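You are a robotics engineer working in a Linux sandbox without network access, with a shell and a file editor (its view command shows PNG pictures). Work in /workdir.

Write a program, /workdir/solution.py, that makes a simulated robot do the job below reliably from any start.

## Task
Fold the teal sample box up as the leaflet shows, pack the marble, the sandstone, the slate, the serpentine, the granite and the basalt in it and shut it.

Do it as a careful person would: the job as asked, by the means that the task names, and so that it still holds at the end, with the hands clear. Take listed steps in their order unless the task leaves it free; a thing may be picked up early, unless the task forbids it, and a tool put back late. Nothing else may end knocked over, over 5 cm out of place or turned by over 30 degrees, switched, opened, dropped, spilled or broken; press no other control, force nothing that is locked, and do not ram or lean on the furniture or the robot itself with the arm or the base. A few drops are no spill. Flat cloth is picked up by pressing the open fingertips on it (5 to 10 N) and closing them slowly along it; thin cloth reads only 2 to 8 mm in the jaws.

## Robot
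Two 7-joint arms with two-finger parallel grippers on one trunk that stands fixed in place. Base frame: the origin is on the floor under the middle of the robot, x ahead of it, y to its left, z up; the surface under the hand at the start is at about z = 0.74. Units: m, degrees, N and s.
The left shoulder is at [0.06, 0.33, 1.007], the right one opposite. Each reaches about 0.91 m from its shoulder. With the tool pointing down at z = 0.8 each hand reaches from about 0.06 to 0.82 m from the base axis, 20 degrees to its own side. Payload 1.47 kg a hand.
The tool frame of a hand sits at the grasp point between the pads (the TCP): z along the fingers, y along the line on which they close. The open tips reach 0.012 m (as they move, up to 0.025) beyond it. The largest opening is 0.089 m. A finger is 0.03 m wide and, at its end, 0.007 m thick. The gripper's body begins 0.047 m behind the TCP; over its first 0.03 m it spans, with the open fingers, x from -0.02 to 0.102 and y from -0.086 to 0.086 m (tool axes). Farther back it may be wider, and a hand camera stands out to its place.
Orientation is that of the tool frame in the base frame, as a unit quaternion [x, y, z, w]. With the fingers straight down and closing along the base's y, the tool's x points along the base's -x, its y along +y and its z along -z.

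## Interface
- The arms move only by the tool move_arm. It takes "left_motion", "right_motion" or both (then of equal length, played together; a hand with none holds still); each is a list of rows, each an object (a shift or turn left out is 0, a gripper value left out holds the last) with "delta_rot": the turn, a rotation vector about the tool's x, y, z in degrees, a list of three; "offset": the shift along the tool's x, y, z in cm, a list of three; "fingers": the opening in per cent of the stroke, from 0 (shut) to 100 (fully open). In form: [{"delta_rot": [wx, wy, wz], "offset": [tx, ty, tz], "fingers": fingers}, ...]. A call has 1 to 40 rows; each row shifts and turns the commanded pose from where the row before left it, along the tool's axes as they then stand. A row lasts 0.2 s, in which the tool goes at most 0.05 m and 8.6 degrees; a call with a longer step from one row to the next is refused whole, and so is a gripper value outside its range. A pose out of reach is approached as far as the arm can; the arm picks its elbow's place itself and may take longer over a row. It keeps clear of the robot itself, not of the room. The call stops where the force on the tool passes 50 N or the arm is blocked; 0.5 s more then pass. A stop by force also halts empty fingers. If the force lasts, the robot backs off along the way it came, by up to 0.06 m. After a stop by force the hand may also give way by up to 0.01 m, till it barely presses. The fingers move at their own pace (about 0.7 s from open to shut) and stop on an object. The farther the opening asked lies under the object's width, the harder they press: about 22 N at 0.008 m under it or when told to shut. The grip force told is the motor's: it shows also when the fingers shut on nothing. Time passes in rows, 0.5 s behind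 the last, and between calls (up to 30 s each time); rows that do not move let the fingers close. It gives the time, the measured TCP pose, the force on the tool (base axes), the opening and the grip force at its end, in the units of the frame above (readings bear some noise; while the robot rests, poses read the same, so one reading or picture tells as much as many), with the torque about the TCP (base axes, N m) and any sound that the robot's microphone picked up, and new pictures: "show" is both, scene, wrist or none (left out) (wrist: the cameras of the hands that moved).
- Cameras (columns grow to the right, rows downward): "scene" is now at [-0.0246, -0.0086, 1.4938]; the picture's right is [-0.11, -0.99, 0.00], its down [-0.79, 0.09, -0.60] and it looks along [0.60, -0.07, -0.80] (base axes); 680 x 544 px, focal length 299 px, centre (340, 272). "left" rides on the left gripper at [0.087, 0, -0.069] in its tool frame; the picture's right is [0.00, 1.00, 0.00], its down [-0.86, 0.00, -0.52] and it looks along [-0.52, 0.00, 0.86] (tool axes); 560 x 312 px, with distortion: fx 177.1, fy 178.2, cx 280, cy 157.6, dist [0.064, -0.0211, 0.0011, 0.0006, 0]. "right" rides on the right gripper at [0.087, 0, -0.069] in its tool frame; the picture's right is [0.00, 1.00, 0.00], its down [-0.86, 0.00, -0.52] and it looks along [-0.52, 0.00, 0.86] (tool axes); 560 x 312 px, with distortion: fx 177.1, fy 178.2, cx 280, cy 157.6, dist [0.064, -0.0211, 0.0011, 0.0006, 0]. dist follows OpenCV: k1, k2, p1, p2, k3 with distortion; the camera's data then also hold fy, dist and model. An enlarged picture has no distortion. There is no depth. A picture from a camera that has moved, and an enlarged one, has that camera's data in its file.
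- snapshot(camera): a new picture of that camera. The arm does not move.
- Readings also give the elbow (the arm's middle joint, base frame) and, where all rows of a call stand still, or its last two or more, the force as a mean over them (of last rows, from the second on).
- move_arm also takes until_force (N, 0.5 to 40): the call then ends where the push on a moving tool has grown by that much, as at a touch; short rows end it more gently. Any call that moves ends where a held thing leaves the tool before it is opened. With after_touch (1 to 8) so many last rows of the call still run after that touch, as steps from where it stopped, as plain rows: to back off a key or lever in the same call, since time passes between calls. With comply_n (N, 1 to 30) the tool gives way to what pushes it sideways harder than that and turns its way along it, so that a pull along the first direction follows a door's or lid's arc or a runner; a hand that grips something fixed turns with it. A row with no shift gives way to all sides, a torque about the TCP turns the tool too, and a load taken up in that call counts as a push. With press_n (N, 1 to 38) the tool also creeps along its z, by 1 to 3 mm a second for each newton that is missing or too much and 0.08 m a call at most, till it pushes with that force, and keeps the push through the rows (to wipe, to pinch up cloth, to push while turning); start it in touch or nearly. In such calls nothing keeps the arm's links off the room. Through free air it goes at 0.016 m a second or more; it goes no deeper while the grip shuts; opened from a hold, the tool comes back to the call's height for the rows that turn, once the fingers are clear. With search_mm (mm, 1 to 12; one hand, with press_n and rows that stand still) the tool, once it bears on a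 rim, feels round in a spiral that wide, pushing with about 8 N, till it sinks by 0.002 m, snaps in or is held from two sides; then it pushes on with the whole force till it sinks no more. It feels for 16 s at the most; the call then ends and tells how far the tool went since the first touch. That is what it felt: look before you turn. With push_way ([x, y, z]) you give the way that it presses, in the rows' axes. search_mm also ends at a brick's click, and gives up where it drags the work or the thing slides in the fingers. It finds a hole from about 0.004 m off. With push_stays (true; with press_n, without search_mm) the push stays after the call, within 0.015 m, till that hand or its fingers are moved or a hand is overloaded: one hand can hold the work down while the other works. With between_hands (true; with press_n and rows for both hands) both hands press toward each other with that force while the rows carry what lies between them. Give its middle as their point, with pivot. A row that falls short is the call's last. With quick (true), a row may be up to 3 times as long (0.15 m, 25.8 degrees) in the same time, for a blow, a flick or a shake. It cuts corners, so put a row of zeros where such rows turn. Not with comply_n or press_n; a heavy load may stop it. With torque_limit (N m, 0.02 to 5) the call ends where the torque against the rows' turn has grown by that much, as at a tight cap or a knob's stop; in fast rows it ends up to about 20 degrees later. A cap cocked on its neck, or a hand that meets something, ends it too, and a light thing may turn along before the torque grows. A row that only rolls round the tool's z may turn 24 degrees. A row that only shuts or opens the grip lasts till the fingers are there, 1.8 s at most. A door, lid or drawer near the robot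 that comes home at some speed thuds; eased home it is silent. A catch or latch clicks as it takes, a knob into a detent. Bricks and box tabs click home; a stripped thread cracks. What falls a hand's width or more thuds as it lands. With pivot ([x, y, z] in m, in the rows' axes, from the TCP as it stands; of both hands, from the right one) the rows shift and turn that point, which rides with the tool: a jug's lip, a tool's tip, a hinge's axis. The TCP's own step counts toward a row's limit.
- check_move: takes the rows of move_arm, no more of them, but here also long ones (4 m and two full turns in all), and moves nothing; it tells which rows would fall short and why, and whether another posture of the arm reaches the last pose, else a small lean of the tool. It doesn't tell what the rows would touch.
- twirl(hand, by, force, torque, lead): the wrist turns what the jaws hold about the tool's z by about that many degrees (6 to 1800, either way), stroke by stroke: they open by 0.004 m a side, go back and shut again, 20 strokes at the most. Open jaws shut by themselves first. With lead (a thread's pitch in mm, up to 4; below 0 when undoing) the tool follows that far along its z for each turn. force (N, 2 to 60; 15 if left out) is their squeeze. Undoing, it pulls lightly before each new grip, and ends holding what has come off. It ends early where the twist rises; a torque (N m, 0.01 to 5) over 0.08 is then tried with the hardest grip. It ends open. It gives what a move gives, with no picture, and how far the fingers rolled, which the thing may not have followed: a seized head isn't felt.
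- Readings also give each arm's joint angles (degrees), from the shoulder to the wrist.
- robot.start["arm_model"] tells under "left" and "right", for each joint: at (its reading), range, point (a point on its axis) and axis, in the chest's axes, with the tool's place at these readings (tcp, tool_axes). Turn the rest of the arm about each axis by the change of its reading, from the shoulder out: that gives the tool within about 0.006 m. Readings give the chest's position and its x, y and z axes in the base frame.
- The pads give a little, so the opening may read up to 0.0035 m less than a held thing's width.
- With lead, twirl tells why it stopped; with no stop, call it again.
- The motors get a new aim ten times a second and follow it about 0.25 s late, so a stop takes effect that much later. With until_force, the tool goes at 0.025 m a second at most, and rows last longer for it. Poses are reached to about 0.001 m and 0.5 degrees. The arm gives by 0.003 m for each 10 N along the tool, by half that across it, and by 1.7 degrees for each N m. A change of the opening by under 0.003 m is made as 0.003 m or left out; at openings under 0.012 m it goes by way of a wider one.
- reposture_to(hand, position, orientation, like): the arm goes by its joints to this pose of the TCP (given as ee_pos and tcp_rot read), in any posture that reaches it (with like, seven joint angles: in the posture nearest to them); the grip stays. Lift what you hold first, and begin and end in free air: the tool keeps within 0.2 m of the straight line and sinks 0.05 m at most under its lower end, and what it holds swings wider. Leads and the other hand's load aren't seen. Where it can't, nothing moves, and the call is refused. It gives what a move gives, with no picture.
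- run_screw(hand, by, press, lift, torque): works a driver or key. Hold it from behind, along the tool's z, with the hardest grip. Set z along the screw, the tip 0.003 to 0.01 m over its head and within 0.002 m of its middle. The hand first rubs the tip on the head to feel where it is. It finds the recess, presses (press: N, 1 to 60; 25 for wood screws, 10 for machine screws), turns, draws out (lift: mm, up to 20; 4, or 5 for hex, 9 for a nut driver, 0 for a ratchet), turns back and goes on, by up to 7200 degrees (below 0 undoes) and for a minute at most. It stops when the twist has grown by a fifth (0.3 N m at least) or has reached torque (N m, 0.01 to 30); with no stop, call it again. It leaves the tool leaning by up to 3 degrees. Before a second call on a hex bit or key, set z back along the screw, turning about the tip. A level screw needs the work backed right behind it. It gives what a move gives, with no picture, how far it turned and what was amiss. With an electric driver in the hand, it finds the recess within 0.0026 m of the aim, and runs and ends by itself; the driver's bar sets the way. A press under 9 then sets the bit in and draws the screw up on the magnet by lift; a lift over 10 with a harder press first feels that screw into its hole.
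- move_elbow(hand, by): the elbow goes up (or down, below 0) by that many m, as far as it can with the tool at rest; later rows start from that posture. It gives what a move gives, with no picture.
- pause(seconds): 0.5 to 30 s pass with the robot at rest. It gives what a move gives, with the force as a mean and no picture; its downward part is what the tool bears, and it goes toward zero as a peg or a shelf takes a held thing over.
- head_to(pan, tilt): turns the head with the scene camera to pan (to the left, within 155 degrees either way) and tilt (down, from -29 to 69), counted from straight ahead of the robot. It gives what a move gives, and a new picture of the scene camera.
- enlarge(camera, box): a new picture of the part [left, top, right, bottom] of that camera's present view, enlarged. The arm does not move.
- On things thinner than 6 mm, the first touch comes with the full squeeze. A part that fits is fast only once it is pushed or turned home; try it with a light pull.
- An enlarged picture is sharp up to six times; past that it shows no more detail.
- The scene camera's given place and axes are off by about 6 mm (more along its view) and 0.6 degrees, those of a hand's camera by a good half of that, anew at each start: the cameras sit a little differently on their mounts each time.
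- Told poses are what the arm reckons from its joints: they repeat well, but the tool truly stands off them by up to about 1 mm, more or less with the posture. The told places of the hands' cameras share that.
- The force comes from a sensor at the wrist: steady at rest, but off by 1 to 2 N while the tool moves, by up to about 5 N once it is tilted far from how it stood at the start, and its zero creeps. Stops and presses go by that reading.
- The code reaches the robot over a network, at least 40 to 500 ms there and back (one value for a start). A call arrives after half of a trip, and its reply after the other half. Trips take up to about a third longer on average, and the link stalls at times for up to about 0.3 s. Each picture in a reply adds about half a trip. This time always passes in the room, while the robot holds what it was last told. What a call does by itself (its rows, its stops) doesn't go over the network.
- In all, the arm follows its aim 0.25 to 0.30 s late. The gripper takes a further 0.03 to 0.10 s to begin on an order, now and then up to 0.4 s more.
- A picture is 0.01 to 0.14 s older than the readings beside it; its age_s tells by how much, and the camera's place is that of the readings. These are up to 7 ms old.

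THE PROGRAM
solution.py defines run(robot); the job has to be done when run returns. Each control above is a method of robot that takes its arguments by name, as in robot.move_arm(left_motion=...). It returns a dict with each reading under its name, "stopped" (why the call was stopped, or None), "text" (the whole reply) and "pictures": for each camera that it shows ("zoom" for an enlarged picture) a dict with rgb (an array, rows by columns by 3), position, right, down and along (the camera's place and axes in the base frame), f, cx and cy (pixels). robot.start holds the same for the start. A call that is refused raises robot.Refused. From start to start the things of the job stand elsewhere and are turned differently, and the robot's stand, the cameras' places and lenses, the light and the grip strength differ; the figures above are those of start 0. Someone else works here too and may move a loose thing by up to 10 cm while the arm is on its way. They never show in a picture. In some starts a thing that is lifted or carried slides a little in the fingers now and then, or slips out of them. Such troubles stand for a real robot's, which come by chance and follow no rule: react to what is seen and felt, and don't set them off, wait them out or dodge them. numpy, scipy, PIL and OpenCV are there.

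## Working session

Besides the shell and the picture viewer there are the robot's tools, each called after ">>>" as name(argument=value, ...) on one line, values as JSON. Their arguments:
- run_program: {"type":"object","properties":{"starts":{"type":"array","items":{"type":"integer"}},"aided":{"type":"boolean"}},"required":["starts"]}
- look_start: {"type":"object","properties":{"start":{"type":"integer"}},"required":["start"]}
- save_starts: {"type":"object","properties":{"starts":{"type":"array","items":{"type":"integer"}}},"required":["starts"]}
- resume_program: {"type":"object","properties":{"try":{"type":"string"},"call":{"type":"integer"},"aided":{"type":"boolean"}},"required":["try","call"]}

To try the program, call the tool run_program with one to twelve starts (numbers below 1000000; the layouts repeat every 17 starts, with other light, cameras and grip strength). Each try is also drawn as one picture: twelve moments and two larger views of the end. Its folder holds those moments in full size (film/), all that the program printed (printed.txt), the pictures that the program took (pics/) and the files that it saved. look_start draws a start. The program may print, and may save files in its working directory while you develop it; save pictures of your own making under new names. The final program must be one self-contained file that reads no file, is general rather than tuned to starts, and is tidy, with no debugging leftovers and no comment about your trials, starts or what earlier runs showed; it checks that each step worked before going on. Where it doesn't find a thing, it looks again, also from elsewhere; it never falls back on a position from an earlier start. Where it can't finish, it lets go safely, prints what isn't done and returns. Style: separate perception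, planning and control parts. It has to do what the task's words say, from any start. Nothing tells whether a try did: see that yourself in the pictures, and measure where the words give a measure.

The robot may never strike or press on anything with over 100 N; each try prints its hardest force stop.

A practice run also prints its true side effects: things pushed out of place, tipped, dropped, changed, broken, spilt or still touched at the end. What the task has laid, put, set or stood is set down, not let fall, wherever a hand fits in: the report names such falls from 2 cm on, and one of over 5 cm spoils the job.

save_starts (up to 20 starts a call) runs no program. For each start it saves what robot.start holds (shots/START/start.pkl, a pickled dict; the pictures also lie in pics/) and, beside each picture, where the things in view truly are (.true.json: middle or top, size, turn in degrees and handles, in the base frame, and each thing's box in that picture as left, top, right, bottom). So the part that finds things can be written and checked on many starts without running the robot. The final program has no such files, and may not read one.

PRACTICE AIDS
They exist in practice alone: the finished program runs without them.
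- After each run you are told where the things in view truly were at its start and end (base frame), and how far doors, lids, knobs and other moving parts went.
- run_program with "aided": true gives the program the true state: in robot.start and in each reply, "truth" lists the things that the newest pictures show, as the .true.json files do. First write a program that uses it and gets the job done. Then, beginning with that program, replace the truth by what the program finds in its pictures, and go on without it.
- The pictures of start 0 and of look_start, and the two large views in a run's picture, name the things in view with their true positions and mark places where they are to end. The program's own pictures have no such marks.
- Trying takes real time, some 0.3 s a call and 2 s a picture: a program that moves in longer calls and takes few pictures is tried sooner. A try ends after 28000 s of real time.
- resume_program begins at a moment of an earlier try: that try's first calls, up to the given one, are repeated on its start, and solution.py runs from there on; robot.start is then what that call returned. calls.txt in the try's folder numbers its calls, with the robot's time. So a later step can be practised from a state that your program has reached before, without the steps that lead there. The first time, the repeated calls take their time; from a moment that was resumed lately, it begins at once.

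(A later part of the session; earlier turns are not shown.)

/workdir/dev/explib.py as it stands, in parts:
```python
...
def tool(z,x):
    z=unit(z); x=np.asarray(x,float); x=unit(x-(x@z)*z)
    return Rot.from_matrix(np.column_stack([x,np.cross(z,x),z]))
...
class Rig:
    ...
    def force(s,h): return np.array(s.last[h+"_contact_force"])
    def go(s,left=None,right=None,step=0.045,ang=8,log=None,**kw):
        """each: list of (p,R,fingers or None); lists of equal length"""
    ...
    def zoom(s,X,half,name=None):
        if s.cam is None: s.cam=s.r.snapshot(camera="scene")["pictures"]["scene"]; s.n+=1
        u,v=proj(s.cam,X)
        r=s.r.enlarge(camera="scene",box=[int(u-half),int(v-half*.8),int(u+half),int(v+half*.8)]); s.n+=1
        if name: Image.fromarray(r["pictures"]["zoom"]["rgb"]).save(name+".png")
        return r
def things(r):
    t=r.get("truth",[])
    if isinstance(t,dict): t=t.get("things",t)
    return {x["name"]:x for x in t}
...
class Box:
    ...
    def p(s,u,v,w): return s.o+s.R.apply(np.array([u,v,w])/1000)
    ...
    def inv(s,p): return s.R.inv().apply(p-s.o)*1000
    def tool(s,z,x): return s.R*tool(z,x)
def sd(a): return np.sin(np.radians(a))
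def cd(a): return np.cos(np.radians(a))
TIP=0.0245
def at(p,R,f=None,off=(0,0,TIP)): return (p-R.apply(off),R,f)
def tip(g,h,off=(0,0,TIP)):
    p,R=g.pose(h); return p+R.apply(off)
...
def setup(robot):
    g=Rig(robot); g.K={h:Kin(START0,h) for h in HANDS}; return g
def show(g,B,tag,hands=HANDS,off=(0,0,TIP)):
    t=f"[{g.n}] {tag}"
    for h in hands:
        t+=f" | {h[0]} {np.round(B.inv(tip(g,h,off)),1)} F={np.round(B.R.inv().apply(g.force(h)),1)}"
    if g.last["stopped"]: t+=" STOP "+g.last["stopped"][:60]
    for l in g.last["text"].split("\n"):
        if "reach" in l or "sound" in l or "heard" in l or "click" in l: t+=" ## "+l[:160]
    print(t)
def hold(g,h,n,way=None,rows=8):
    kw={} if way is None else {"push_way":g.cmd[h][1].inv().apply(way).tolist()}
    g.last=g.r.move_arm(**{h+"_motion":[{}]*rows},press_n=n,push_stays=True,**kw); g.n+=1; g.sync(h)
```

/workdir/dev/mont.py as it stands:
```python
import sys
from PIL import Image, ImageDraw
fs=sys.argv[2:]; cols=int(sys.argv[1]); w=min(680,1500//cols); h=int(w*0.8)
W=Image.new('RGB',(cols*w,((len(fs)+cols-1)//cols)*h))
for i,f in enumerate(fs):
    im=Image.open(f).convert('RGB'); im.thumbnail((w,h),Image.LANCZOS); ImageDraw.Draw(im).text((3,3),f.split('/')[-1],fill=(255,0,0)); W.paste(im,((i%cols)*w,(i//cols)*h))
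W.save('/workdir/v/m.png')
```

>>> resume_program(try="005_start0", call=4, aided=true)

```text
start 0: the program ran to its end; ended at 41 s after 26 calls; force stops 0; side effects: samplebox is still touched; samplebox right side is still touched; picture: runs/006_start0/film.png
truly, at the start (base frame, m): teal sample box middle [0.529, -0.088, 0.741], turned -84.0 degrees; marble middle [0.521, 0.16, 0.75], turned -40.0 degrees; teal sample box inside top [0.531, -0.088, 0.743], turned -84.0 degrees; sandstone middle [0.584, -0.371, 0.75], turned -15.0 degrees; slate middle [0.697, -0.277, 0.75], turned 101.0 degrees; serpentine middle [0.545, 0.295, 0.75], turned 49.0 degrees; granite middle [0.441, 0.14, 0.75], turned 69.0 degrees; basalt middle [0.435, -0.288, 0.75], turned -105.0 degrees; teal sample box left front ear middle [0.422, 0.038, 0.741], turned to -0.0 degrees (shut 90.0, open 0.0); teal sample box left side middle [0.514, 0.048, 0.741], turned to 0.0 degrees (shut 90.0, open 0.0); teal sample box right side middle [0.545, -0.224, 0.741], turned to 0.0 degrees (shut 90.0, open 0.0); teal sample box right back ear middle [0.636, -0.214, 0.741], turned to 0.0 degrees (shut 90.0, open 0.0); teal sample box right front ear middle [0.453, -0.234, 0.741], turned to -0.0 degrees (shut 90.0, open 0.0); teal sample box left back ear middle [0.605, 0.059, 0.741], turned to 0.0 degrees (shut 90.0, open 0.0); teal sample box front wall middle [0.438, -0.098, 0.741], turned to -0.0 degrees (shut 90.0, open 0.0); teal sample box wall top middle [0.409, -0.102, 0.741], turned to -0.0 degrees (shut 90.0, open 0.0)
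truly, at the end (base frame, m): teal sample box middle [0.531, -0.088, 0.741], turned -84.0 degrees; marble middle [0.521, 0.16, 0.75], turned -40.0 degrees; teal sample box inside top [0.532, -0.088, 0.743], turned -84.0 degrees; sandstone middle [0.584, -0.371, 0.75], turned -15.0 degrees; slate middle [0.697, -0.277, 0.75], turned 101.0 degrees; serpentine middle [0.545, 0.295, 0.75], turned 49.0 degrees; granite middle [0.441, 0.14, 0.75], turned 69.0 degrees; basalt middle [0.435, -0.288, 0.75], turned -105.0 degrees; teal sample box right side middle [0.546, -0.225, 0.745], turned to 7.5 degrees (shut 90.0, open 0.0); teal sample box right front ear middle [0.454, -0.235, 0.745], turned to -0.0 degrees (shut 90.0, open 0.0); teal sample box back wall middle [0.622, -0.078, 0.741], turned to 0.0 degrees (shut 90.0, open 0.0); teal sample box front wall middle [0.439, -0.099, 0.741], turned to 0.0 degrees (shut 90.0, open 0.0); teal sample box right back ear middle [0.637, -0.214, 0.745], turned to 0.0 degrees (shut 90.0, open 0.0); teal sample box left side middle [0.515, 0.048, 0.741], turned to 0.0 degrees (shut 90.0, open 0.0); teal sample box wall top middle [0.41, -0.102, 0.742], turned to -0.0 degrees (shut 90.0, open 0.0); teal sample box left back ear middle [0.607, 0.058, 0.741], turned to 0.0 degrees (shut 90.0, open 0.0)
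truly, parts that move: teal sample box left front ear turns from 90 (shut) to 0 (open) degrees: -0 at the start, -0 to -0 on the way, -0 at the end; teal sample box left side turns from 90 (shut) to 0 (open) degrees: 0 at the start, 0 to 0 on the way, 0 at the end; teal sample box right side turns from 90 (shut) to 0 (open) degrees: 0 at the start, 0 to 7.5 on the way, 7.5 at the end; teal sample box right back ear turns from 90 (shut) to 0 (open) degrees: 0 at the start, 0 to 0 on the way, 0 at the end; teal sample box right front ear turns from 90 (shut) to 0 (open) degrees: -0 at the start, -0 to -0 on the way, -0 at the end; teal sample box left back ear turns from 90 (shut) to 0 (open) degrees: 0 at the start, 0 to 0 on the way, 0 at the end; teal sample box front wall turns from 90 (shut) to 0 (open) degrees: -0 at the start, -0 to -0 on the way, 0 at the end; teal sample box wall top turns from 90 (shut) to 0 (open) degrees: -0 at the start, -0 to -0 on the way, -0 at the end

chest position: [-0.0004, 0.0002, 1.0072]
chest axes: [[1.0, 0.0, 0.0003], [0.0, 1.0, -0.0001], [-0.0003, 0.0001, 1.0]]
head pan, tilt: [-6.4, 52.8]
[3] down 1 | l [ 1.1 19.2  2.7] F=[-4.5  2.7 12. ] | r [  -0.1 -173.1    1.4] F=[ 0.1  0.1 -0.2]
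[4] down 0.5 | l [ 1.  19.1  2.7] F=[-4.4  2.7 12. ] | r [  -0.5 -173.4    0.6] F=[ 0.1  0.1 -0.1]
[5] down 0 | l [ 1.1 19.1  2.7] F=[-4.4  2.6 12. ] | r [  -0.5 -173.4    0.7] F=[ 0.2  0.1 -0.1]
[6] down -0.5 | l [ 1.1 19.1  2.7] F=[-4.3  2.5 11.9] | r [   0.4 -173.4    0.4] F=[-0.4  0.2  1.5]
[7] in -171.0 | l [ 1.2 19.1  2.7] F=[-4.2  2.2 11.8] | r [  -0.4 -170.9    0.6] F=[ 0.1 -0.1  0.2]
[8] in -170.5 | l [ 1.2 19.1  2.7] F=[-4.2  2.4 11.8] | r [  -0.3 -170.1    0.6] F=[-0.  -0.4  0. ]
[9] in -170.0 | l [ 1.2 19.1  2.7] F=[-4.2  2.3 11.9] | r [  -0.2 -170.1    0.6] F=[-0.  -0.2 -0.1]
[10] in -169.5 | l [ 1.2 19.   2.7] F=[-4.2  2.4 11.8] | r [  -0.1 -169.7    0.4] F=[-0.2 -1.3  1.2]
[11] in -169.0 | l [ 1.3 19.   2.7] F=[-4.2  2.3 11.7] | r [  -0.1 -169.6    0.6] F=[ 0.3 -1.8  1.7]
[12] in -168.5 | l [ 1.3 19.   2.7] F=[-4.2  2.3 11.8] | r [  -0.2 -169.3    0.7] F=[ 0.6 -2.7  0.2]
[13] in -168.0 | l [ 1.4 19.   2.7] F=[-4.1  2.3 11.7] | r [  -0.2 -169.3    0.7] F=[ 0.6 -2.7  0.2]
[14] in -167.5 | l [ 1.4 19.   2.7] F=[-4.1  2.3 11.7] | r [  -0.3 -169.2    0.7] F=[-0.  -3.9  0.4]
[15] in -167.0 | l [ 1.5 18.9  2.7] F=[-4.   2.4 11.7] | r [  -0.3 -169.1    0.7] F=[ 0.2 -3.8  0.5]
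[16] in -166.5 | l [ 1.5 18.9  2.7] F=[-4.   2.3 11.7] | r [  -0.2 -168.8    0.6] F=[-0.4 -5.1  0.7]
[17] up 0.5 | l [ 1.5 18.9  2.7] F=[-3.9  2.2 11.7] | r [  -0.2 -168.8    0.5] F=[-0.3 -5.1  0.7]
[18] up 1 | l [ 1.5 18.9  2.7] F=[-4.   2.3 11.6] | r [  -0.1 -168.8    0.5] F=[-0.3 -5.1  0.7]
[19] up 1.5 | l [ 1.6 18.9  2.7] F=[-3.9  2.2 11.7] | r [  -0.2 -168.7    1. ] F=[ 0.3 -5.1 -0.5]
[20] up 2 | l [ 1.6 18.9  2.7] F=[-4.   2.1 11.7] | r [  -0.1 -168.9    1.4] F=[ 0.6 -4.  -0.6]
[21] up 3 | l [ 1.6 18.9  2.7] F=[-4.   2.4 11.6] | r [  -0.1 -168.9    1.8] F=[ 0.1 -5.  -0.7]
[22] up 4 | l [ 1.6 18.9  2.7] F=[-3.9  2.1 11.6] | r [   0.  -168.6    3.7] F=[ 0.2 -5.1 -1. ]
[23] up 6 | l [ 1.8 18.9  2.6] F=[-3.8  2.1 11.6] | r [  -0.1 -168.7    4.8] F=[ 0.2 -5.  -1.4]
[24] up 8 | l [ 1.8 18.9  2.6] F=[-3.8  2.2 11.6] | r [  -0.1 -168.4    7.3] F=[ 0.1 -4.8 -1.6]
right side=7.5; right front ear=-0.0; back wall=0.0; front wall=0.0; right back ear=0.0; left side=0.0; wall top=-0.0; left back ear=0.0; box=[0.531, -0.088, 0.741] -84.0 tilt 0
```

```bash
cd /workdir; tail -3 runs/006_start0/calls.txt; cat > dev/e5.py <<'EOF'
def run(robot):
    g=setup(robot)
    B=Box([0.5305,-0.0885],6.4)
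    RL=B.tool([0,-sd(25),-cd(25)],[1,0,0]); RR=B.tool([0,0,-1],[1,0,0])
    g.cmd["right"]=at(B.p(-1.5,-165.4,8),RR)[:2]
    def mom(tag):
        F=B.R.inv().apply(g.force("right")); t=B.inv(tip(g,"right"))
        v=t[1]+7+111.5; w=t[2]-0.5
        print(f"{tag} ang~{np.degrees(np.arctan2(w,-v)):.0f} r={np.hypot(v,w):.1f} F={F.round(1)} M={(v*F[2]-w*F[1]):.0f} | l {np.round(B.inv(tip(g,'left')),1)} {B.R.inv().apply(g.force('left')).round(1)}")
    def ang(name=None):
        T=things(g.zoom(B.p(0,-100,20),60,name)); print("   truth",T.get("teal sample box right side",{}).get("now"),T["teal sample box"]["centre"],T["teal sample box"]["tilt"],g.last["t"])
    def P(th,r): return at(B.p(0,-111.5-7-r*cd(th),0.5+r*sd(th)),RR)
    for th in (15,22,30,38,45):
        g.go(right=[P(th,47)],step=0.002); mom(f"th{th}")
    ang()
    for th in (55,65,75,90):
        g.go(right=[P(th,42)],step=0.002); mom(f"th{th}")
    ang("a90")
    for th in (80,70,60,45,30):
        g.go(right=[P(th,42)],step=0.003); mom(f"back{th}")
    ang()
    g.r.pause(seconds=15); ang()
    g.go(right=[P(th,42) for th in (45,60,75,90)],step=0.003); mom("re90")
    for th in (105,120,135):
        g.go(right=[P(th,40)],step=0.003); mom(f"th{th}")
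    ang("a135")
    g.go(right=[P(th,40) for th in (120,105,90,75,60,45)],step=0.004); mom("back")
    ang()
    g.r.pause(seconds=15); ang("rel")
EOF
cat dev/explib.py dev/kin.py dev/e5.py > solution.py
```

```text
28 39.4 s move_arm
29 39.7 s snapshot
30 40.2 s enlarge
```

>>> resume_program(try="006_start0", call=28, aided=true)

```text
start 0: the program ran to its end; ended at 112 s after 29 calls; force stops 0; side effects: samplebox is still touched; picture: runs/007_start0/film.png
truly, at the start (base frame, m): teal sample box middle [0.529, -0.088, 0.741], turned -84.0 degrees; marble middle [0.521, 0.16, 0.75], turned -40.0 degrees; teal sample box inside top [0.531, -0.088, 0.743], turned -84.0 degrees; sandstone middle [0.584, -0.371, 0.75], turned -15.0 degrees; slate middle [0.697, -0.277, 0.75], turned 101.0 degrees; serpentine middle [0.545, 0.295, 0.75], turned 49.0 degrees; granite middle [0.441, 0.14, 0.75], turned 69.0 degrees; basalt middle [0.435, -0.288, 0.75], turned -105.0 degrees; teal sample box left front ear middle [0.422, 0.038, 0.741], turned to -0.0 degrees (shut 90.0, open 0.0); teal sample box left side middle [0.514, 0.048, 0.741], turned to 0.0 degrees (shut 90.0, open 0.0); teal sample box right side middle [0.545, -0.224, 0.741], turned to 0.0 degrees (shut 90.0, open 0.0); teal sample box right back ear middle [0.636, -0.214, 0.741], turned to 0.0 degrees (shut 90.0, open 0.0); teal sample box right front ear middle [0.453, -0.234, 0.741], turned to -0.0 degrees (shut 90.0, open 0.0); teal sample box left back ear middle [0.605, 0.059, 0.741], turned to 0.0 degrees (shut 90.0, open 0.0); teal sample box front wall middle [0.438, -0.098, 0.741], turned to -0.0 degrees (shut 90.0, open 0.0); teal sample box wall top middle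 [0.409, -0.102, 0.741], turned to -0.0 degrees (shut 90.0, open 0.0)
truly, at the end (base frame, m): teal sample box middle [0.531, -0.088, 0.741], turned -83.0 degrees; marble middle [0.521, 0.16, 0.75], turned -40.0 degrees; teal sample box inside top [0.533, -0.088, 0.743], turned -83.0 degrees; sandstone middle [0.584, -0.371, 0.75], turned -15.0 degrees; slate middle [0.697, -0.277, 0.75], turned 101.0 degrees; serpentine middle [0.545, 0.295, 0.75], turned 49.0 degrees; granite middle [0.441, 0.14, 0.75], turned 69.0 degrees; basalt middle [0.435, -0.288, 0.75], turned -105.0 degrees; teal sample box right side middle [0.547, -0.225, 0.741], turned to 0.0 degrees (shut 90.0, open 0.0); teal sample box back wall middle [0.623, -0.078, 0.741], turned to 0.0 degrees (shut 90.0, open 0.0); teal sample box front wall middle [0.44, -0.099, 0.741], turned to 0.0 degrees (shut 90.0, open 0.0); teal sample box right front ear middle [0.455, -0.235, 0.742], turned to -0.0 degrees (shut 90.0, open 0.0); teal sample box right back ear middle [0.638, -0.214, 0.741], turned to 0.0 degrees (shut 90.0, open 0.0); teal sample box left side middle [0.516, 0.048, 0.742], turned to 0.0 degrees (shut 90.0, open 0.0); teal sample box wall top middle [0.411, -0.102, 0.742], turned to -0.0 degrees (shut 90.0, open 0.0); teal sample box left back ear middle [0.607, 0.058, 0.742], turned to 0.0 degrees (shut 90.0, open 0.0)
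truly, parts that move: teal sample box left front ear turns from 90 (shut) to 0 (open) degrees: -0 at the start, -0 to -0 on the way, -0 at the end; teal sample box left side turns from 90 (shut) to 0 (open) degrees: 0 at the start, 0 to 0 on the way, 0 at the end; teal sample box right side turns from 90 (shut) to 0 (open) degrees: 0 at the start, 0 to 12.2 on the way, 0 at the end; teal sample box right back ear turns from 90 (shut) to 0 (open) degrees: 0 at the start, 0 to 0 on the way, 0 at the end; teal sample box right front ear turns from 90 (shut) to 0 (open) degrees: -0 at the start, -0 to -0 on the way, -0 at the end; teal sample box left back ear turns from 90 (shut) to 0 (open) degrees: 0 at the start, 0 to 0 on the way, 0 at the end; teal sample box front wall turns from 90 (shut) to 0 (open) degrees: -0 at the start, -0 to -0 on the way, 0 at the end; teal sample box wall top turns from 90 (shut) to 0 (open) degrees: -0 at the start, -0 to -0 on the way, -0 at the end
th15 ang~13 r=49.2 F=[ 0. -5. -2.] M=152 | l [ 0.8 20.   2.6] [-3.4  2.3 11.7]
th22 ang~23 r=46.9 F=[-0.1 -0.1 -0.4] M=19 | l [ 0.8 19.9  2.7] [-3.1  2.1 11.4]
th30 ang~31 r=46.8 F=[-0.1 -0.1 -0.5] M=22 | l [ 0.8 19.9  2.7] [-3.1  2.1 11.5]
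th38 ang~39 r=47.1 F=[-0.  -0.1 -0.4] M=18 | l [ 0.9 19.9  2.7] [-2.9  1.8 11.3]
th45 ang~47 r=47.4 F=[-0.2  0.  -0.2] M=6 | l [ 0.9 19.9  2.7] [-3.   1.9 11.5]
   truth 0.0 [0.531, -0.088, 0.741] 0 47.2
th55 ang~55 r=42.2 F=[-0.  -0.1 -0.1] M=6 | l [ 0.9 19.9  2.7] [-2.9  1.8 11.3]
th65 ang~66 r=42.1 F=[-0.  -0.2 -0.4] M=15 | l [ 1.  19.8  2.8] [-2.8  1.6 11.1]
th75 ang~76 r=42.4 F=[-0.4 -0.2 -0.2] M=8 | l [ 1.  19.8  2.8] [-2.7  1.8 11.2]
th90 ang~90 r=41.9 F=[-0.3  0.   0. ] M=-1 | l [ 1.  19.8  2.8] [-2.7  1.7 11.3]
   truth 0.0 [0.531, -0.088, 0.741] 0 55.6
back80 ang~80 r=41.7 F=[-0.2  0.  -0.1] M=-0 | l [ 1.  19.8  2.8] [-2.7  1.6 11.3]
back70 ang~70 r=42.4 F=[-0.3  0.1  0. ] M=-5 | l [ 0.9 19.7  2.6] [-2.8  1.6 11.4]
back60 ang~61 r=42.3 F=[-0.2 -0.2 -0.1] M=9 | l [ 0.9 19.7  2.6] [-2.6  1.4 11.1]
back45 ang~45 r=42.8 F=[-0.2  0.   0.1] M=-4 | l [ 0.9 19.6  2.6] [-2.7  1.6 11.2]
back30 ang~30 r=42.3 F=[-0.4 -0.1  0. ] M=1 | l [ 0.9 19.6  2.6] [-2.6  1.6 11.3]
   truth 0.0 [0.531, -0.088, 0.741] 0 64.3
   truth 0.0 [0.531, -0.088, 0.741] 0 64.3
re90 ang~90 r=41.8 F=[-0.5 -0.1  0.1] M=6 | l [ 1.1 19.5  2.5] [-2.1  1.2 12.1]
th105 ang~105 r=40.4 F=[-0.4 -0.2 -0.2] M=4 | l [ 1.1 19.5  2.5] [-2.1  1.3 12. ]
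th120 ang~120 r=40.3 F=[-0.5 -0.  -0.1] M=-1 | l [ 1.1 19.5  2.5] [-2.3  1.4 12.2]
th135 ang~135 r=40.2 F=[-0.5 -0.  -0.3] M=-7 | l [ 1.1 19.4  2.5] [-2.2  1.4 12.3]
   truth 0.0 [0.531, -0.088, 0.741] 0 90.2
back ang~45 r=40.7 F=[-0.4 -0.2  0.1] M=2 | l [ 1.2 19.4  2.5] [-2.1  1.1 12. ]
   truth 0.0 [0.531, -0.088, 0.741] 0 95.4
   truth 0.0 [0.531, -0.088, 0.741] 0 95.4
```

```bash
cd /workdir; cat > dev/e6.py <<'EOF'
def run(robot):
    g=setup(robot)
    B=Box([0.5305,-0.0885],6.4)
    OFF=(0,-0.007,TIP-0.002)
    def T(phi): return B.tool([0,sd(phi),-cd(phi)],[1,0,0])
    def mom(tag):
        F=B.R.inv().apply(g.force("right")); t=B.inv(tip(g,"right",OFF))
        v=t[1]+111.5; w=t[2]-1.5
        print(f"{tag} ang~{np.degrees(np.arctan2(w,-v)):.0f} r={np.hypot(v,w):.1f} F={F.round(1)} M={(v*F[2]-w*F[1]):.0f} | l {B.R.inv().apply(g.force('left')).round(1)}")
    def ang(name=None):
        T=things(g.zoom(B.p(0,-100,20),60,name)); print("   truth",T.get("teal sample box right side",{}).get("now"),T["teal sample box"]["centre"],T["teal sample box"]["tilt"],g.last["t"])
    def P(th,r,phi): return at(B.p(0,-111.5-r*cd(th),1.5+r*sd(th)),T(phi),off=OFF)
    g.go(right=[at(B.p(0,-174,2),T(0))]);g.go(right=[at(B.p(0,-174,0),T(0))]);g.go(right=[at(B.p(0,-165.5,0),T(0))],step=0.002); mom("in")
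    for th,r,phi in ((5,47,6),(9,47,16),(13,47,28),(18,47,35),(25,46,40),(35,45,40),(45,44,40)):
        g.go(right=[P(th,r,phi)],step=0.002,ang=4); mom(f"th{th}")
    ang("a45")
    for th in (55,65,75,90):
        g.go(right=[P(th,42,30)],step=0.003); mom(f"th{th}")
    ang("a90")
    for th in (80,70,60,45,30):
        g.go(right=[P(th,42,30)],step=0.003); mom(f"back{th}")
    ang()
    g.r.pause(seconds=15); ang()
    g.go(right=[P(th,42,30) for th in (45,60,75,90)],step=0.003); mom("re90")
    for th in (105,120,135):
        g.go(right=[P(th,40,20)],step=0.003); mom(f"th{th}")
    ang("a135")
    g.go(right=[P(th,40,20) for th in (120,105,90,75,60,45)],step=0.004); mom("back")
    ang()
    g.r.pause(seconds=15); ang("rel")
EOF
cat dev/explib.py dev/kin.py dev/e6.py > solution.py
```

```text
(no output)
```

>>> resume_program(try="006_start0", call=6, aided=true)

```text
start 0: the program ran to its end; ended at 94 s after 34 calls; force stops 0; side effects: samplebox is still touched; picture: runs/008_start0/film.png
truly, at the start (base frame, m): teal sample box middle [0.529, -0.088, 0.741], turned -84.0 degrees; marble middle [0.521, 0.16, 0.75], turned -40.0 degrees; teal sample box inside top [0.531, -0.088, 0.743], turned -84.0 degrees; sandstone middle [0.584, -0.371, 0.75], turned -15.0 degrees; slate middle [0.697, -0.277, 0.75], turned 101.0 degrees; serpentine middle [0.545, 0.295, 0.75], turned 49.0 degrees; granite middle [0.441, 0.14, 0.75], turned 69.0 degrees; basalt middle [0.435, -0.288, 0.75], turned -105.0 degrees; teal sample box left front ear middle [0.422, 0.038, 0.741], turned to -0.0 degrees (shut 90.0, open 0.0); teal sample box left side middle [0.514, 0.048, 0.741], turned to 0.0 degrees (shut 90.0, open 0.0); teal sample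 box right side middle [0.545, -0.224, 0.741], turned to 0.0 degrees (shut 90.0, open 0.0); teal sample box right back ear middle [0.636, -0.214, 0.741], turned to 0.0 degrees (shut 90.0, open 0.0); teal sample box right front ear middle [0.453, -0.234, 0.741], turned to -0.0 degrees (shut 90.0, open 0.0); teal sample box left back ear middle [0.605, 0.059, 0.741], turned to 0.0 degrees (shut 90.0, open 0.0); teal sample box front wall middle [0.438, -0.098, 0.741], turned to -0.0 degrees (shut 90.0, open 0.0); teal sample box wall top middle [0.409, -0.102, 0.741], turned to -0.0 degrees (shut 90.0, open 0.0)
truly, at the end (base frame, m): teal sample box middle [0.532, -0.088, 0.741], turned -84.0 degrees; marble middle [0.521, 0.16, 0.75], turned -40.0 degrees; teal sample box inside top [0.533, -0.088, 0.743], turned -84.0 degrees; sandstone middle [0.584, -0.371, 0.75], turned -15.0 degrees; slate middle [0.697, -0.277, 0.75], turned 101.0 degrees; serpentine middle [0.545, 0.295, 0.75], turned 49.0 degrees; granite middle [0.441, 0.14, 0.75], turned 69.0 degrees; basalt middle [0.435, -0.288, 0.75], turned -105.0 degrees; teal sample box right side middle [0.547, -0.224, 0.741], turned to 0.0 degrees (shut 90.0, open 0.0); teal sample box back wall middle [0.623, -0.078, 0.741], turned to 0.0 degrees (shut 90.0, open 0.0); teal sample box front wall middle [0.44, -0.098, 0.741], turned to 0.0 degrees (shut 90.0, open 0.0); teal sample box right front ear middle [0.455, -0.235, 0.742], turned to -0.0 degrees (shut 90.0, open 0.0); teal sample box right back ear middle [0.638, -0.214, 0.741], turned to 0.0 degrees (shut 90.0, open 0.0); teal sample box left side middle [0.516, 0.048, 0.742], turned to 0.0 degrees (shut 90.0, open 0.0); teal sample box wall top middle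 [0.411, -0.102, 0.742], turned to -0.0 degrees (shut 90.0, open 0.0); teal sample box left back ear middle [0.607, 0.058, 0.742], turned to 0.0 degrees (shut 90.0, open 0.0)
truly, parts that move: teal sample box left front ear turns from 90 (shut) to 0 (open) degrees: -0 at the start, -0 to -0 on the way, -0 at the end; teal sample box left side turns from 90 (shut) to 0 (open) degrees: 0 at the start, 0 to 0 on the way, 0 at the end; teal sample box right side turns from 90 (shut) to 0 (open) degrees: 0 at the start, 0 to 8.3 on the way, 0 at the end; teal sample box right back ear turns from 90 (shut) to 0 (open) degrees: 0 at the start, 0 to 0 on the way, 0 at the end; teal sample box right front ear turns from 90 (shut) to 0 (open) degrees: -0 at the start, -0 to -0 on the way, -0 at the end; teal sample box left back ear turns from 90 (shut) to 0 (open) degrees: 0 at the start, 0 to 0 on the way, 0 at the end; teal sample box front wall turns from 90 (shut) to 0 (open) degrees: -0 at the start, -0 to -0 on the way, 0 at the end; teal sample box wall top turns from 90 (shut) to 0 (open) degrees: -0 at the start, -0 to -0 on the way, -0 at the end
in ang~1 r=49.9 F=[ 0.6 -4.4  2. ] M=-96 | l [-4.3  2.5 11.9]
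th5 ang~4 r=49.7 F=[ 0.9 -5.4 -0.4] M=39 | l [-4.4  3.1 12.3]
th9 ang~8 r=49.4 F=[ 0.4 -5.3 -1.1] M=91 | l [-3.9  3.  11.7]
th13 ang~12 r=49.3 F=[ 1.2 -5.1 -1. ] M=98 | l [-3.6  3.9 12.3]
th18 ang~18 r=46.4 F=[0.5 0.3 0.5] M=-27 | l [-3.5  3.5 12.2]
th25 ang~25 r=45.3 F=[0.  0.4 0.1] M=-12 | l [-3.5  3.5 12.1]
th35 ang~34 r=44.6 F=[0.  0.4 0. ] M=-10 | l [-3.2  3.3 11.9]
th45 ang~45 r=43.4 F=[ 0.   0.4 -0.1] M=-9 | l [-3.4  3.3 12. ]
   truth 0.0 [0.531, -0.088, 0.741] 0 29.7
th55 ang~57 r=42.0 F=[ 0.3  0.5 -0.2] M=-12 | l [-2.8  2.6 11.4]
th65 ang~65 r=41.6 F=[ 0.3  0.5 -0.1] M=-16 | l [-3.2  3.  11.7]
th75 ang~76 r=42.2 F=[ 0.2  0.5 -0.1] M=-19 | l [-3.4  3.3 12.2]
th90 ang~91 r=42.0 F=[ 0.3  0.3 -0.3] M=-11 | l [-3.   3.1 11.7]
   truth 0.0 [0.531, -0.088, 0.741] 0 37.5
back80 ang~80 r=42.0 F=[ 0.2  0.5 -0.2] M=-19 | l [-2.8  2.8 11.9]
back70 ang~70 r=41.7 F=[ 0.1  0.6 -0.3] M=-19 | l [-2.8  2.7 11.6]
back60 ang~60 r=42.1 F=[ 0.3  0.6 -0.3] M=-15 | l [-3.   2.9 12. ]
back45 ang~46 r=41.9 F=[ 0.3  0.5 -0.3] M=-5 | l [-2.6  2.5 11.6]
back30 ang~30 r=41.7 F=[ 0.3  0.6 -0.2] M=-5 | l [-3.2  3.  12. ]
   truth 0.0 [0.531, -0.088, 0.741] 0 46.0
   truth 0.0 [0.531, -0.088, 0.741] 0 46.0
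re90 ang~91 r=41.7 F=[-0.   0.5 -0.5] M=-22 | l [-2.2  1.7 11.1]
th105 ang~105 r=39.3 F=[-0.1  0.3  0. ] M=-12 | l [-2.   1.5 11.1]
th120 ang~121 r=40.2 F=[-0.3  0.3 -0.2] M=-16 | l [-2.1  1.7 11.1]
th135 ang~136 r=40.1 F=[-0.2 -0.1  0.2] M=8 | l [-2.   1.5 11.1]
   truth 0.0 [0.531, -0.088, 0.741] 0 72.1
back ang~44 r=39.9 F=[-0.3  0.5 -0.1] M=-12 | l [-2.2  2.  11.3]
   truth 0.0 [0.531, -0.088, 0.741] 0 77.3
   truth 0.0 [0.532, -0.088, 0.741] 0 77.3
```

```bash
cd /workdir; cat > dev/e7.py <<'EOF'
def run(robot):
    g=setup(robot)
    B=Box([0.5305,-0.0885],6.4)
    hold(g,"left",25,[0,0,-1]); show(g,B,"hold")
    def ang(name=None):
        T=things(g.zoom(B.p(0,-100,20),60,name)); print("   truth",T.get("teal sample box right side",{}).get("now"),T["teal sample box"]["centre"],T["teal sample box"]["tilt"],g.last["t"])
    for name,R,f,OFF in (("back",B.tool([0,0,-1],[1,0,0]),0,(0,-0.007,0.025)),("narrow",B.tool([0,0,-1],[0,-1,0]),0,(-0.0155,0,0.025)),("pad",B.tool([0,sd(3),-cd(3)],[1,0,0]),100,(0,0.0445,0.012))):
        print(name)
        def mom(tag):
            F=B.R.inv().apply(g.force("right")); t=B.inv(tip(g,"right",OFF))
            v=t[1]+111.5; w=t[2]
            print(f" {tag} ang~{np.degrees(np.arctan2(w,-v)):.0f} r={np.hypot(v,w):.1f} w={w:.1f} F={F.round(1)} M={(v*F[2]-w*F[1]):.0f}")
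            return F
        def P(th,r): return at(B.p(0,-111.5-r*cd(th),r*sd(th)),R,f,off=OFF)
        g.go(right=[at(B.p(0,-168,50),R,f,OFF)]); g.go(right=[at(B.p(0,-168,2),R,f,OFF)])
        for w in (1,0,-0.7,-1.4,-2):
            g.go(right=[at(B.p(0,-168,w),R,f,OFF)])
            if g.force("right")[2]>1: break
        mom(f"down{w}")
        for r in (49,46,44):
            g.go(right=[at(B.p(0,-111.5-r,w+0.5),R,f,OFF)],step=0.002); mom(f"in{r}")
        for th in (8,16,24,32):
            g.go(right=[P(th-4,44),P(th,44)],step=0.002); F=mom(f"th{th}")
            if abs(F[1])<1.5: break
        ang(name)
        if abs(F[1])>1.5:
            g.go(right=[P(th,44) for th in (24,16,8)],step=0.003)
        g.go(right=[at(B.p(0,-175,20),R,f,OFF)]); ang()
EOF
cat dev/explib.py dev/kin.py dev/e7.py > solution.py
```

```text
(no output)
```

>>> resume_program(try="006_start0", call=6, aided=true)

```text
start 0: the program ran to its end; ended at 88 s after 49 calls; force stops 0; side effects: samplebox is still touched; picture: runs/009_start0/film.png
truly, at the start (base frame, m): teal sample box middle [0.529, -0.088, 0.741], turned -84.0 degrees; marble middle [0.521, 0.16, 0.75], turned -40.0 degrees; teal sample box inside top [0.531, -0.088, 0.743], turned -84.0 degrees; sandstone middle [0.584, -0.371, 0.75], turned -15.0 degrees; slate middle [0.697, -0.277, 0.75], turned 101.0 degrees; serpentine middle [0.545, 0.295, 0.75], turned 49.0 degrees; granite middle [0.441, 0.14, 0.75], turned 69.0 degrees; basalt middle [0.435, -0.288, 0.75], turned -105.0 degrees; teal sample box left front ear middle [0.422, 0.038, 0.741], turned to -0.0 degrees (shut 90.0, open 0.0); teal sample box left side middle [0.514, 0.048, 0.741], turned to 0.0 degrees (shut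 90.0, open 0.0); teal sample box right side middle [0.545, -0.224, 0.741], turned to 0.0 degrees (shut 90.0, open 0.0); teal sample box right back ear middle [0.636, -0.214, 0.741], turned to 0.0 degrees (shut 90.0, open 0.0); teal sample box right front ear middle [0.453, -0.234, 0.741], turned to -0.0 degrees (shut 90.0, open 0.0); teal sample box left back ear middle [0.605, 0.059, 0.741], turned to 0.0 degrees (shut 90.0, open 0.0); teal sample box front wall middle [0.438, -0.098, 0.741], turned to -0.0 degrees (shut 90.0, open 0.0); teal sample box wall top middle [0.409, -0.102, 0.741], turned to -0.0 degrees (shut 90.0, open 0.0)
truly, at the end (base frame, m): teal sample box middle [0.533, -0.09, 0.741], turned -84.0 degrees; marble middle [0.521, 0.16, 0.75], turned -40.0 degrees; teal sample box inside top [0.535, -0.089, 0.743], turned -84.0 degrees; sandstone middle [0.584, -0.371, 0.75], turned -15.0 degrees; slate middle [0.697, -0.277, 0.75], turned 101.0 degrees; serpentine middle [0.545, 0.295, 0.75], turned 49.0 degrees; granite middle [0.441, 0.14, 0.75], turned 69.0 degrees; basalt middle [0.435, -0.288, 0.75], turned -105.0 degrees; teal sample box right side middle [0.548, -0.224, 0.75], turned to 20.4 degrees (shut 90.0, open 0.0); teal sample box right front ear middle [0.456, -0.234, 0.75], turned to -0.0 degrees (shut 90.0, open 0.0); teal sample box right back ear middle [0.639, -0.214, 0.75], turned to 0.0 degrees (shut 90.0, open 0.0); teal sample box back wall middle [0.625, -0.079, 0.741], turned to 0.1 degrees (shut 90.0, open 0.0); teal sample box front wall middle [0.441, -0.1, 0.742], turned to 0.0 degrees (shut 90.0, open 0.0); teal sample box left side middle [0.518, 0.047, 0.742], turned to 0.1 degrees (shut 90.0, open 0.0); teal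 sample box wall top middle [0.413, -0.103, 0.742], turned to -0.0 degrees (shut 90.0, open 0.0); teal sample box left back ear middle [0.609, 0.057, 0.742], turned to 0.1 degrees (shut 90.0, open 0.0)
truly, parts that move: teal sample box left front ear turns from 90 (shut) to 0 (open) degrees: -0 at the start, -0 to -0 on the way, -0 at the end; teal sample box left side turns from 90 (shut) to 0 (open) degrees: 0 at the start, 0 to 0.1 on the way, 0.1 at the end; teal sample box right side turns from 90 (shut) to 0 (open) degrees: 0 at the start, 0 to 42.8 on the way, 20.4 at the end; teal sample box right back ear turns from 90 (shut) to 0 (open) degrees: 0 at the start, 0 to 0 on the way, 0 at the end; teal sample box right front ear turns from 90 (shut) to 0 (open) degrees: -0 at the start, -0 to -0 on the way, -0 at the end; teal sample box left back ear turns from 90 (shut) to 0 (open) degrees: 0 at the start, 0 to 0.1 on the way, 0.1 at the end; teal sample box front wall turns from 90 (shut) to 0 (open) degrees: -0 at the start, -0 to -0 on the way, 0 at the end; teal sample box wall top turns from 90 (shut) to 0 (open) degrees: -0 at the start, -0 to -0 on the way, -0 at the end
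[1] hold | l [ 1.  18.8  2.2] F=[-7.5  7.2 26. ] | r [  -1.8 -173.5    2.5] F=[ 0.   0.1 -0.1]
back
 down-0.7 ang~0 r=55.2 w=0.0 F=[-1.   0.1  1.8] M=-99
 in49 ang~0 r=51.0 w=0.0 F=[-1.  -4.3  2.1] M=-107
 in46 ang~-0 r=50.7 w=-0.0 F=[-0.2 -6.7  1.9] M=-97
 in44 ang~-0 r=50.5 w=-0.1 F=[-1.1 -9.2  2.5] M=-127
 th8 ang~5 r=50.2 w=4.3 F=[ 0.9 -9.3 -0.6] M=70
 th16 ang~12 r=50.0 w=10.2 F=[  0.4 -10.   -1. ] M=151
 th24 ang~19 r=49.9 w=16.0 F=[  0.4 -10.3  -0.5] M=189
 th32 ang~27 r=49.8 w=22.4 F=[  0.6 -10.8   1.4] M=181
   truth 26.9 [0.532, -0.089, 0.741] 0 35.4
   truth 10.9 [0.532, -0.089, 0.741] 0 40.5
narrow
 down-0.7 ang~0 r=55.1 w=0.0 F=[ 0.5 -0.5  1.3] M=-72
 in49 ang~-0 r=50.8 w=-0.2 F=[-0.5 -4.9  2.5] M=-128
 in46 ang~-0 r=50.7 w=-0.3 F=[ 0.1 -9.1  2.3] M=-119
 in44 ang~-0 r=50.6 w=-0.2 F=[ -0.2 -10.2   2.6] M=-133
 th8 ang~6 r=49.8 w=4.8 F=[ -0.1 -10.5   0.9] M=6
 th16 ang~13 r=48.5 w=11.3 F=[ 0.4 -9.   0.5] M=78
 th24 ang~20 r=47.6 w=16.5 F=[ 0.3 -8.9  0.9] M=107
 th32 ang~29 r=46.5 w=22.5 F=[-0.3 -7.9  1.3] M=125
   truth 39.1 [0.533, -0.09, 0.741] 0 60.0
   truth 17.4 [0.533, -0.09, 0.741] 0 64.6
pad
 down0 ang~1 r=55.5 w=0.9 F=[-0.5 -0.2  3.3] M=-183
 in49 ang~1 r=49.3 w=1.1 F=[ 0.1 -2.6  2. ] M=-96
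 in46 ang~1 r=49.0 w=1.1 F=[ 0.2 -6.2  2.1] M=-96
 in44 ang~1 r=49.0 w=1.0 F=[ 0.2 -9.2  3.5] M=-162
 th8 ang~6 r=47.7 w=5.1 F=[ 0.1 -7.5  1.4] M=-29
 th16 ang~14 r=46.0 w=11.4 F=[ 0.9 -5.6  0.6] M=37
 th24 ang~22 r=44.7 w=16.6 F=[ 2.  -3.9 -0.9] M=103
 th32 ang~28 r=43.6 w=20.8 F=[ 0.9 -3.7 -1.2] M=123
   truth 42.8 [0.533, -0.09, 0.741] 0 82.6
   truth 20.4 [0.533, -0.09, 0.741] 0 87.1
```

```bash
cd /workdir; cat > dev/e8.py <<'EOF'
def run(robot):
    g=setup(robot)
    B=Box([0.531,-0.089],6.4)
    hold(g,"left",22,[0,0,-1]); show(g,B,"hold")
    def ang(name=None):
        T=things(g.zoom(B.p(0,-100,20),60,name)); print("   truth",T.get("teal sample box right side",{}).get("now"),T["teal sample box"]["centre"],T["teal sample box"]["tilt"],g.last["t"])
    R,f,OFF=B.tool([0,0,-1],[1,0,0]),0,(0,-0.007,0.025)
    def mom(tag):
        F=B.R.inv().apply(g.force("right")); t=B.inv(tip(g,"right",OFF))
        v=t[1]+111.5; w=t[2]-1.5
        print(f" {tag} ang~{np.degrees(np.arctan2(w,-v)):.0f} r={np.hypot(v,w):.1f} w={w:.1f} F={F.round(1)} M={(v*F[2]-w*F[1]):.0f}")
        return F
    def P(th,r): return at(B.p(0,-111.5-r*cd(th),r*sd(th)),R,f,off=OFF)
    g.go(right=[at(B.p(0,-168,2),R,f,OFF),at(B.p(0,-168,-0.5),R,f,OFF)])
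    g.go(right=[at(B.p(0,-111.5-44,-0.2),R,f,OFF)],step=0.002); mom("in")
    g.go(right=[P(th,44) for th in range(4,33,4)],step=0.002); mom("32")
    g.go(right=[P(40,44)],step=0.002); mom("40")
    g.go(right=[P(50,43)],step=0.002); mom("50")
    g.go(right=[P(60,42)],step=0.002); mom("60"); ang()
    g.go(right=[P(th,42) for th in (45,30,15)],step=0.004); ang()
    last=15
    for top in (90,120,145,165):
        g.go(right=[P(th,41) for th in range(last,top+1,5)],step=0.004); mom(top); ang(f"a{top}")
        last=int(top*0.4/5)*5-10
        g.go(right=[P(th,41) for th in range(top,last-1,-5)],step=0.004); ang(f"r{top}")
    g.last=g.r.pause(seconds=20); ang()
    for th in (75,85,95,105):
        g.go(right=[P(th,41)],step=0.004); mom(th)
    ang()
EOF
cat dev/explib.py dev/kin.py dev/e8.py > solution.py
```

```text
(no output)
```

>>> resume_program(try="006_start0", call=6, aided=true)

```text
start 0: the program ran to its end; ended at 107 s after 34 calls; force stops 0; side effects: samplebox is still touched; samplebox right side is still touched; picture: runs/010_start0/film.png
truly, at the start (base frame, m): teal sample box middle [0.529, -0.088, 0.741], turned -84.0 degrees; marble middle [0.521, 0.16, 0.75], turned -40.0 degrees; teal sample box inside top [0.531, -0.088, 0.743], turned -84.0 degrees; sandstone middle [0.584, -0.371, 0.75], turned -15.0 degrees; slate middle [0.697, -0.277, 0.75], turned 101.0 degrees; serpentine middle [0.545, 0.295, 0.75], turned 49.0 degrees; granite middle [0.441, 0.14, 0.75], turned 69.0 degrees; basalt middle [0.435, -0.288, 0.75], turned -105.0 degrees; teal sample box left front ear middle [0.422, 0.038, 0.741], turned to -0.0 degrees (shut 90.0, open 0.0); teal sample box left side middle [0.514, 0.048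, 0.741], turned to 0.0 degrees (shut 90.0, open 0.0); teal sample box right side middle [0.545, -0.224, 0.741], turned to 0.0 degrees (shut 90.0, open 0.0); teal sample box right back ear middle [0.636, -0.214, 0.741], turned to 0.0 degrees (shut 90.0, open 0.0); teal sample box right front ear middle [0.453, -0.234, 0.741], turned to -0.0 degrees (shut 90.0, open 0.0); teal sample box left back ear middle [0.605, 0.059, 0.741], turned to 0.0 degrees (shut 90.0, open 0.0); teal sample box front wall middle [0.438, -0.098, 0.741], turned to -0.0 degrees (shut 90.0, open 0.0); teal sample box wall top middle [0.409, -0.102, 0.741], turned to -0.0 degrees (shut 90.0, open 0.0)
truly, at the end (base frame, m): teal sample box middle [0.533, -0.089, 0.741], turned -83.0 degrees; marble middle [0.521, 0.16, 0.75], turned -40.0 degrees; teal sample box inside top [0.535, -0.089, 0.743], turned -83.0 degrees; sandstone middle [0.584, -0.371, 0.75], turned -15.0 degrees; slate middle [0.697, -0.277, 0.75], turned 101.0 degrees; serpentine middle [0.545, 0.295, 0.75], turned 49.0 degrees; granite middle [0.441, 0.14, 0.75], turned 69.0 degrees; basalt middle [0.435, -0.288, 0.75], turned -105.0 degrees; teal sample box right side middle [0.545, -0.19, 0.765], turned to 112.9 degrees (shut 90.0, open 0.0); teal sample box right front ear middle [0.46, -0.215, 0.771], turned to -34.2 degrees (shut 90.0, open 0.0); teal sample box right back ear middle [0.633, -0.195, 0.771], turned to -34.2 degrees (shut 90.0, open 0.0); teal sample box back wall middle [0.625, -0.078, 0.741], turned to 0.1 degrees (shut 90.0, open 0.0); teal sample box front wall middle [0.442, -0.1, 0.741], turned to 0.0 degrees (shut 90.0, open 0.0); teal sample box left side middle [0.517, 0.047, 0.742], turned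 to 0.1 degrees (shut 90.0, open 0.0); teal sample box wall top middle [0.413, -0.103, 0.742], turned to -0.0 degrees (shut 90.0, open 0.0); teal sample box left back ear middle [0.609, 0.058, 0.742], turned to 0.1 degrees (shut 90.0, open 0.0)
truly, parts that move: teal sample box left front ear turns from 90 (shut) to 0 (open) degrees: -0 at the start, -0 to -0 on the way, -0 at the end; teal sample box left side turns from 90 (shut) to 0 (open) degrees: 0 at the start, 0 to 0.1 on the way, 0.1 at the end; teal sample box right side turns from 90 (shut) to 0 (open) degrees: 0 at the start, 0 to 153.4 on the way, 112.9 at the end; teal sample box right back ear turns from 90 (shut) to 0 (open) degrees: 0 at the start, -49.3 to 0 on the way, -34.2 at the end; teal sample box right front ear turns from 90 (shut) to 0 (open) degrees: -0 at the start, -49.3 to -0 on the way, -34.2 at the end; teal sample box left back ear turns from 90 (shut) to 0 (open) degrees: 0 at the start, 0 to 0.1 on the way, 0.1 at the end; teal sample box front wall turns from 90 (shut) to 0 (open) degrees: -0 at the start, -0 to -0 on the way, 0 at the end; teal sample box wall top turns from 90 (shut) to 0 (open) degrees: -0 at the start, -0 to -0 on the way, -0 at the end
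[1] hold | l [ 0.1 19.6  2.3] F=[-7.2  5.9 21.6] | r [  -2.1 -172.9    2.5] F=[ 0.   0.1 -0.1]
 in ang~-2 r=49.6 w=-1.5 F=[-0.7 -8.1  2.4] M=-131
 32 ang~26 r=48.5 w=21.6 F=[ -0.4 -10.    0.7] M=186
 40 ang~34 r=48.3 w=26.8 F=[-1.  -9.8  2.3] M=171
 50 ang~43 r=47.9 w=32.6 F=[ -1.5 -11.    5.5] M=165
 60 ang~54 r=47.7 w=38.4 F=[ -3.7 -11.7   9.5] M=179
   truth 53.4 [0.532, -0.089, 0.741] 0 30.6
   truth 14.3 [0.532, -0.089, 0.741] 0 34.3
 90 ang~90 r=48.4 w=48.4 F=[-7.7 -4.2 17.6] M=204
   truth 92.3 [0.532, -0.089, 0.741] 0 38.9
   truth 30.7 [0.532, -0.089, 0.741] 0 43.3
 120 ang~122 r=42.7 w=36.3 F=[ 0.3 -0.2  5. ] M=120
   truth 120.9 [0.532, -0.089, 0.741] 0 48.9
   truth 41.2 [0.532, -0.089, 0.741] 0 54.1
 145 ang~142 r=41.9 w=25.9 F=[-2.  -4.4  9. ] M=410
   truth 140.9 [0.533, -0.089, 0.741] 0 60.2
   truth 76.9 [0.533, -0.089, 0.741] 0 66.0
 165 ang~152 r=41.3 w=19.2 F=[-10.3  -9.1  21.5] M=962
   truth 153.4 [0.533, -0.089, 0.741] 0 72.6
   truth 87.2 [0.533, -0.089, 0.741] 0 78.8
   truth 87.2 [0.533, -0.089, 0.741] 0 100.4
 75 ang~76 r=39.2 w=38.1 F=[-0.5 -0.5 -0.2] M=19
 85 ang~87 r=39.1 w=39.1 F=[-0.8 -0.7 -0.5] M=29
 95 ang~96 r=39.2 w=39.0 F=[-0.6 -0.9 -0.4] M=35
 105 ang~107 r=39.3 w=37.6 F=[-0.5 -0.9 -0.3] M=32
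   truth 113.0 [0.533, -0.089, 0.741] 0 106.3
```

```bash
cd /workdir; R=runs/010_start0; python3 dev/mont.py 3 $R/a90.png $R/a120.png $R/a145.png $R/r145.png $R/a165.png $R/r165.png
```

```text
(no output)
```

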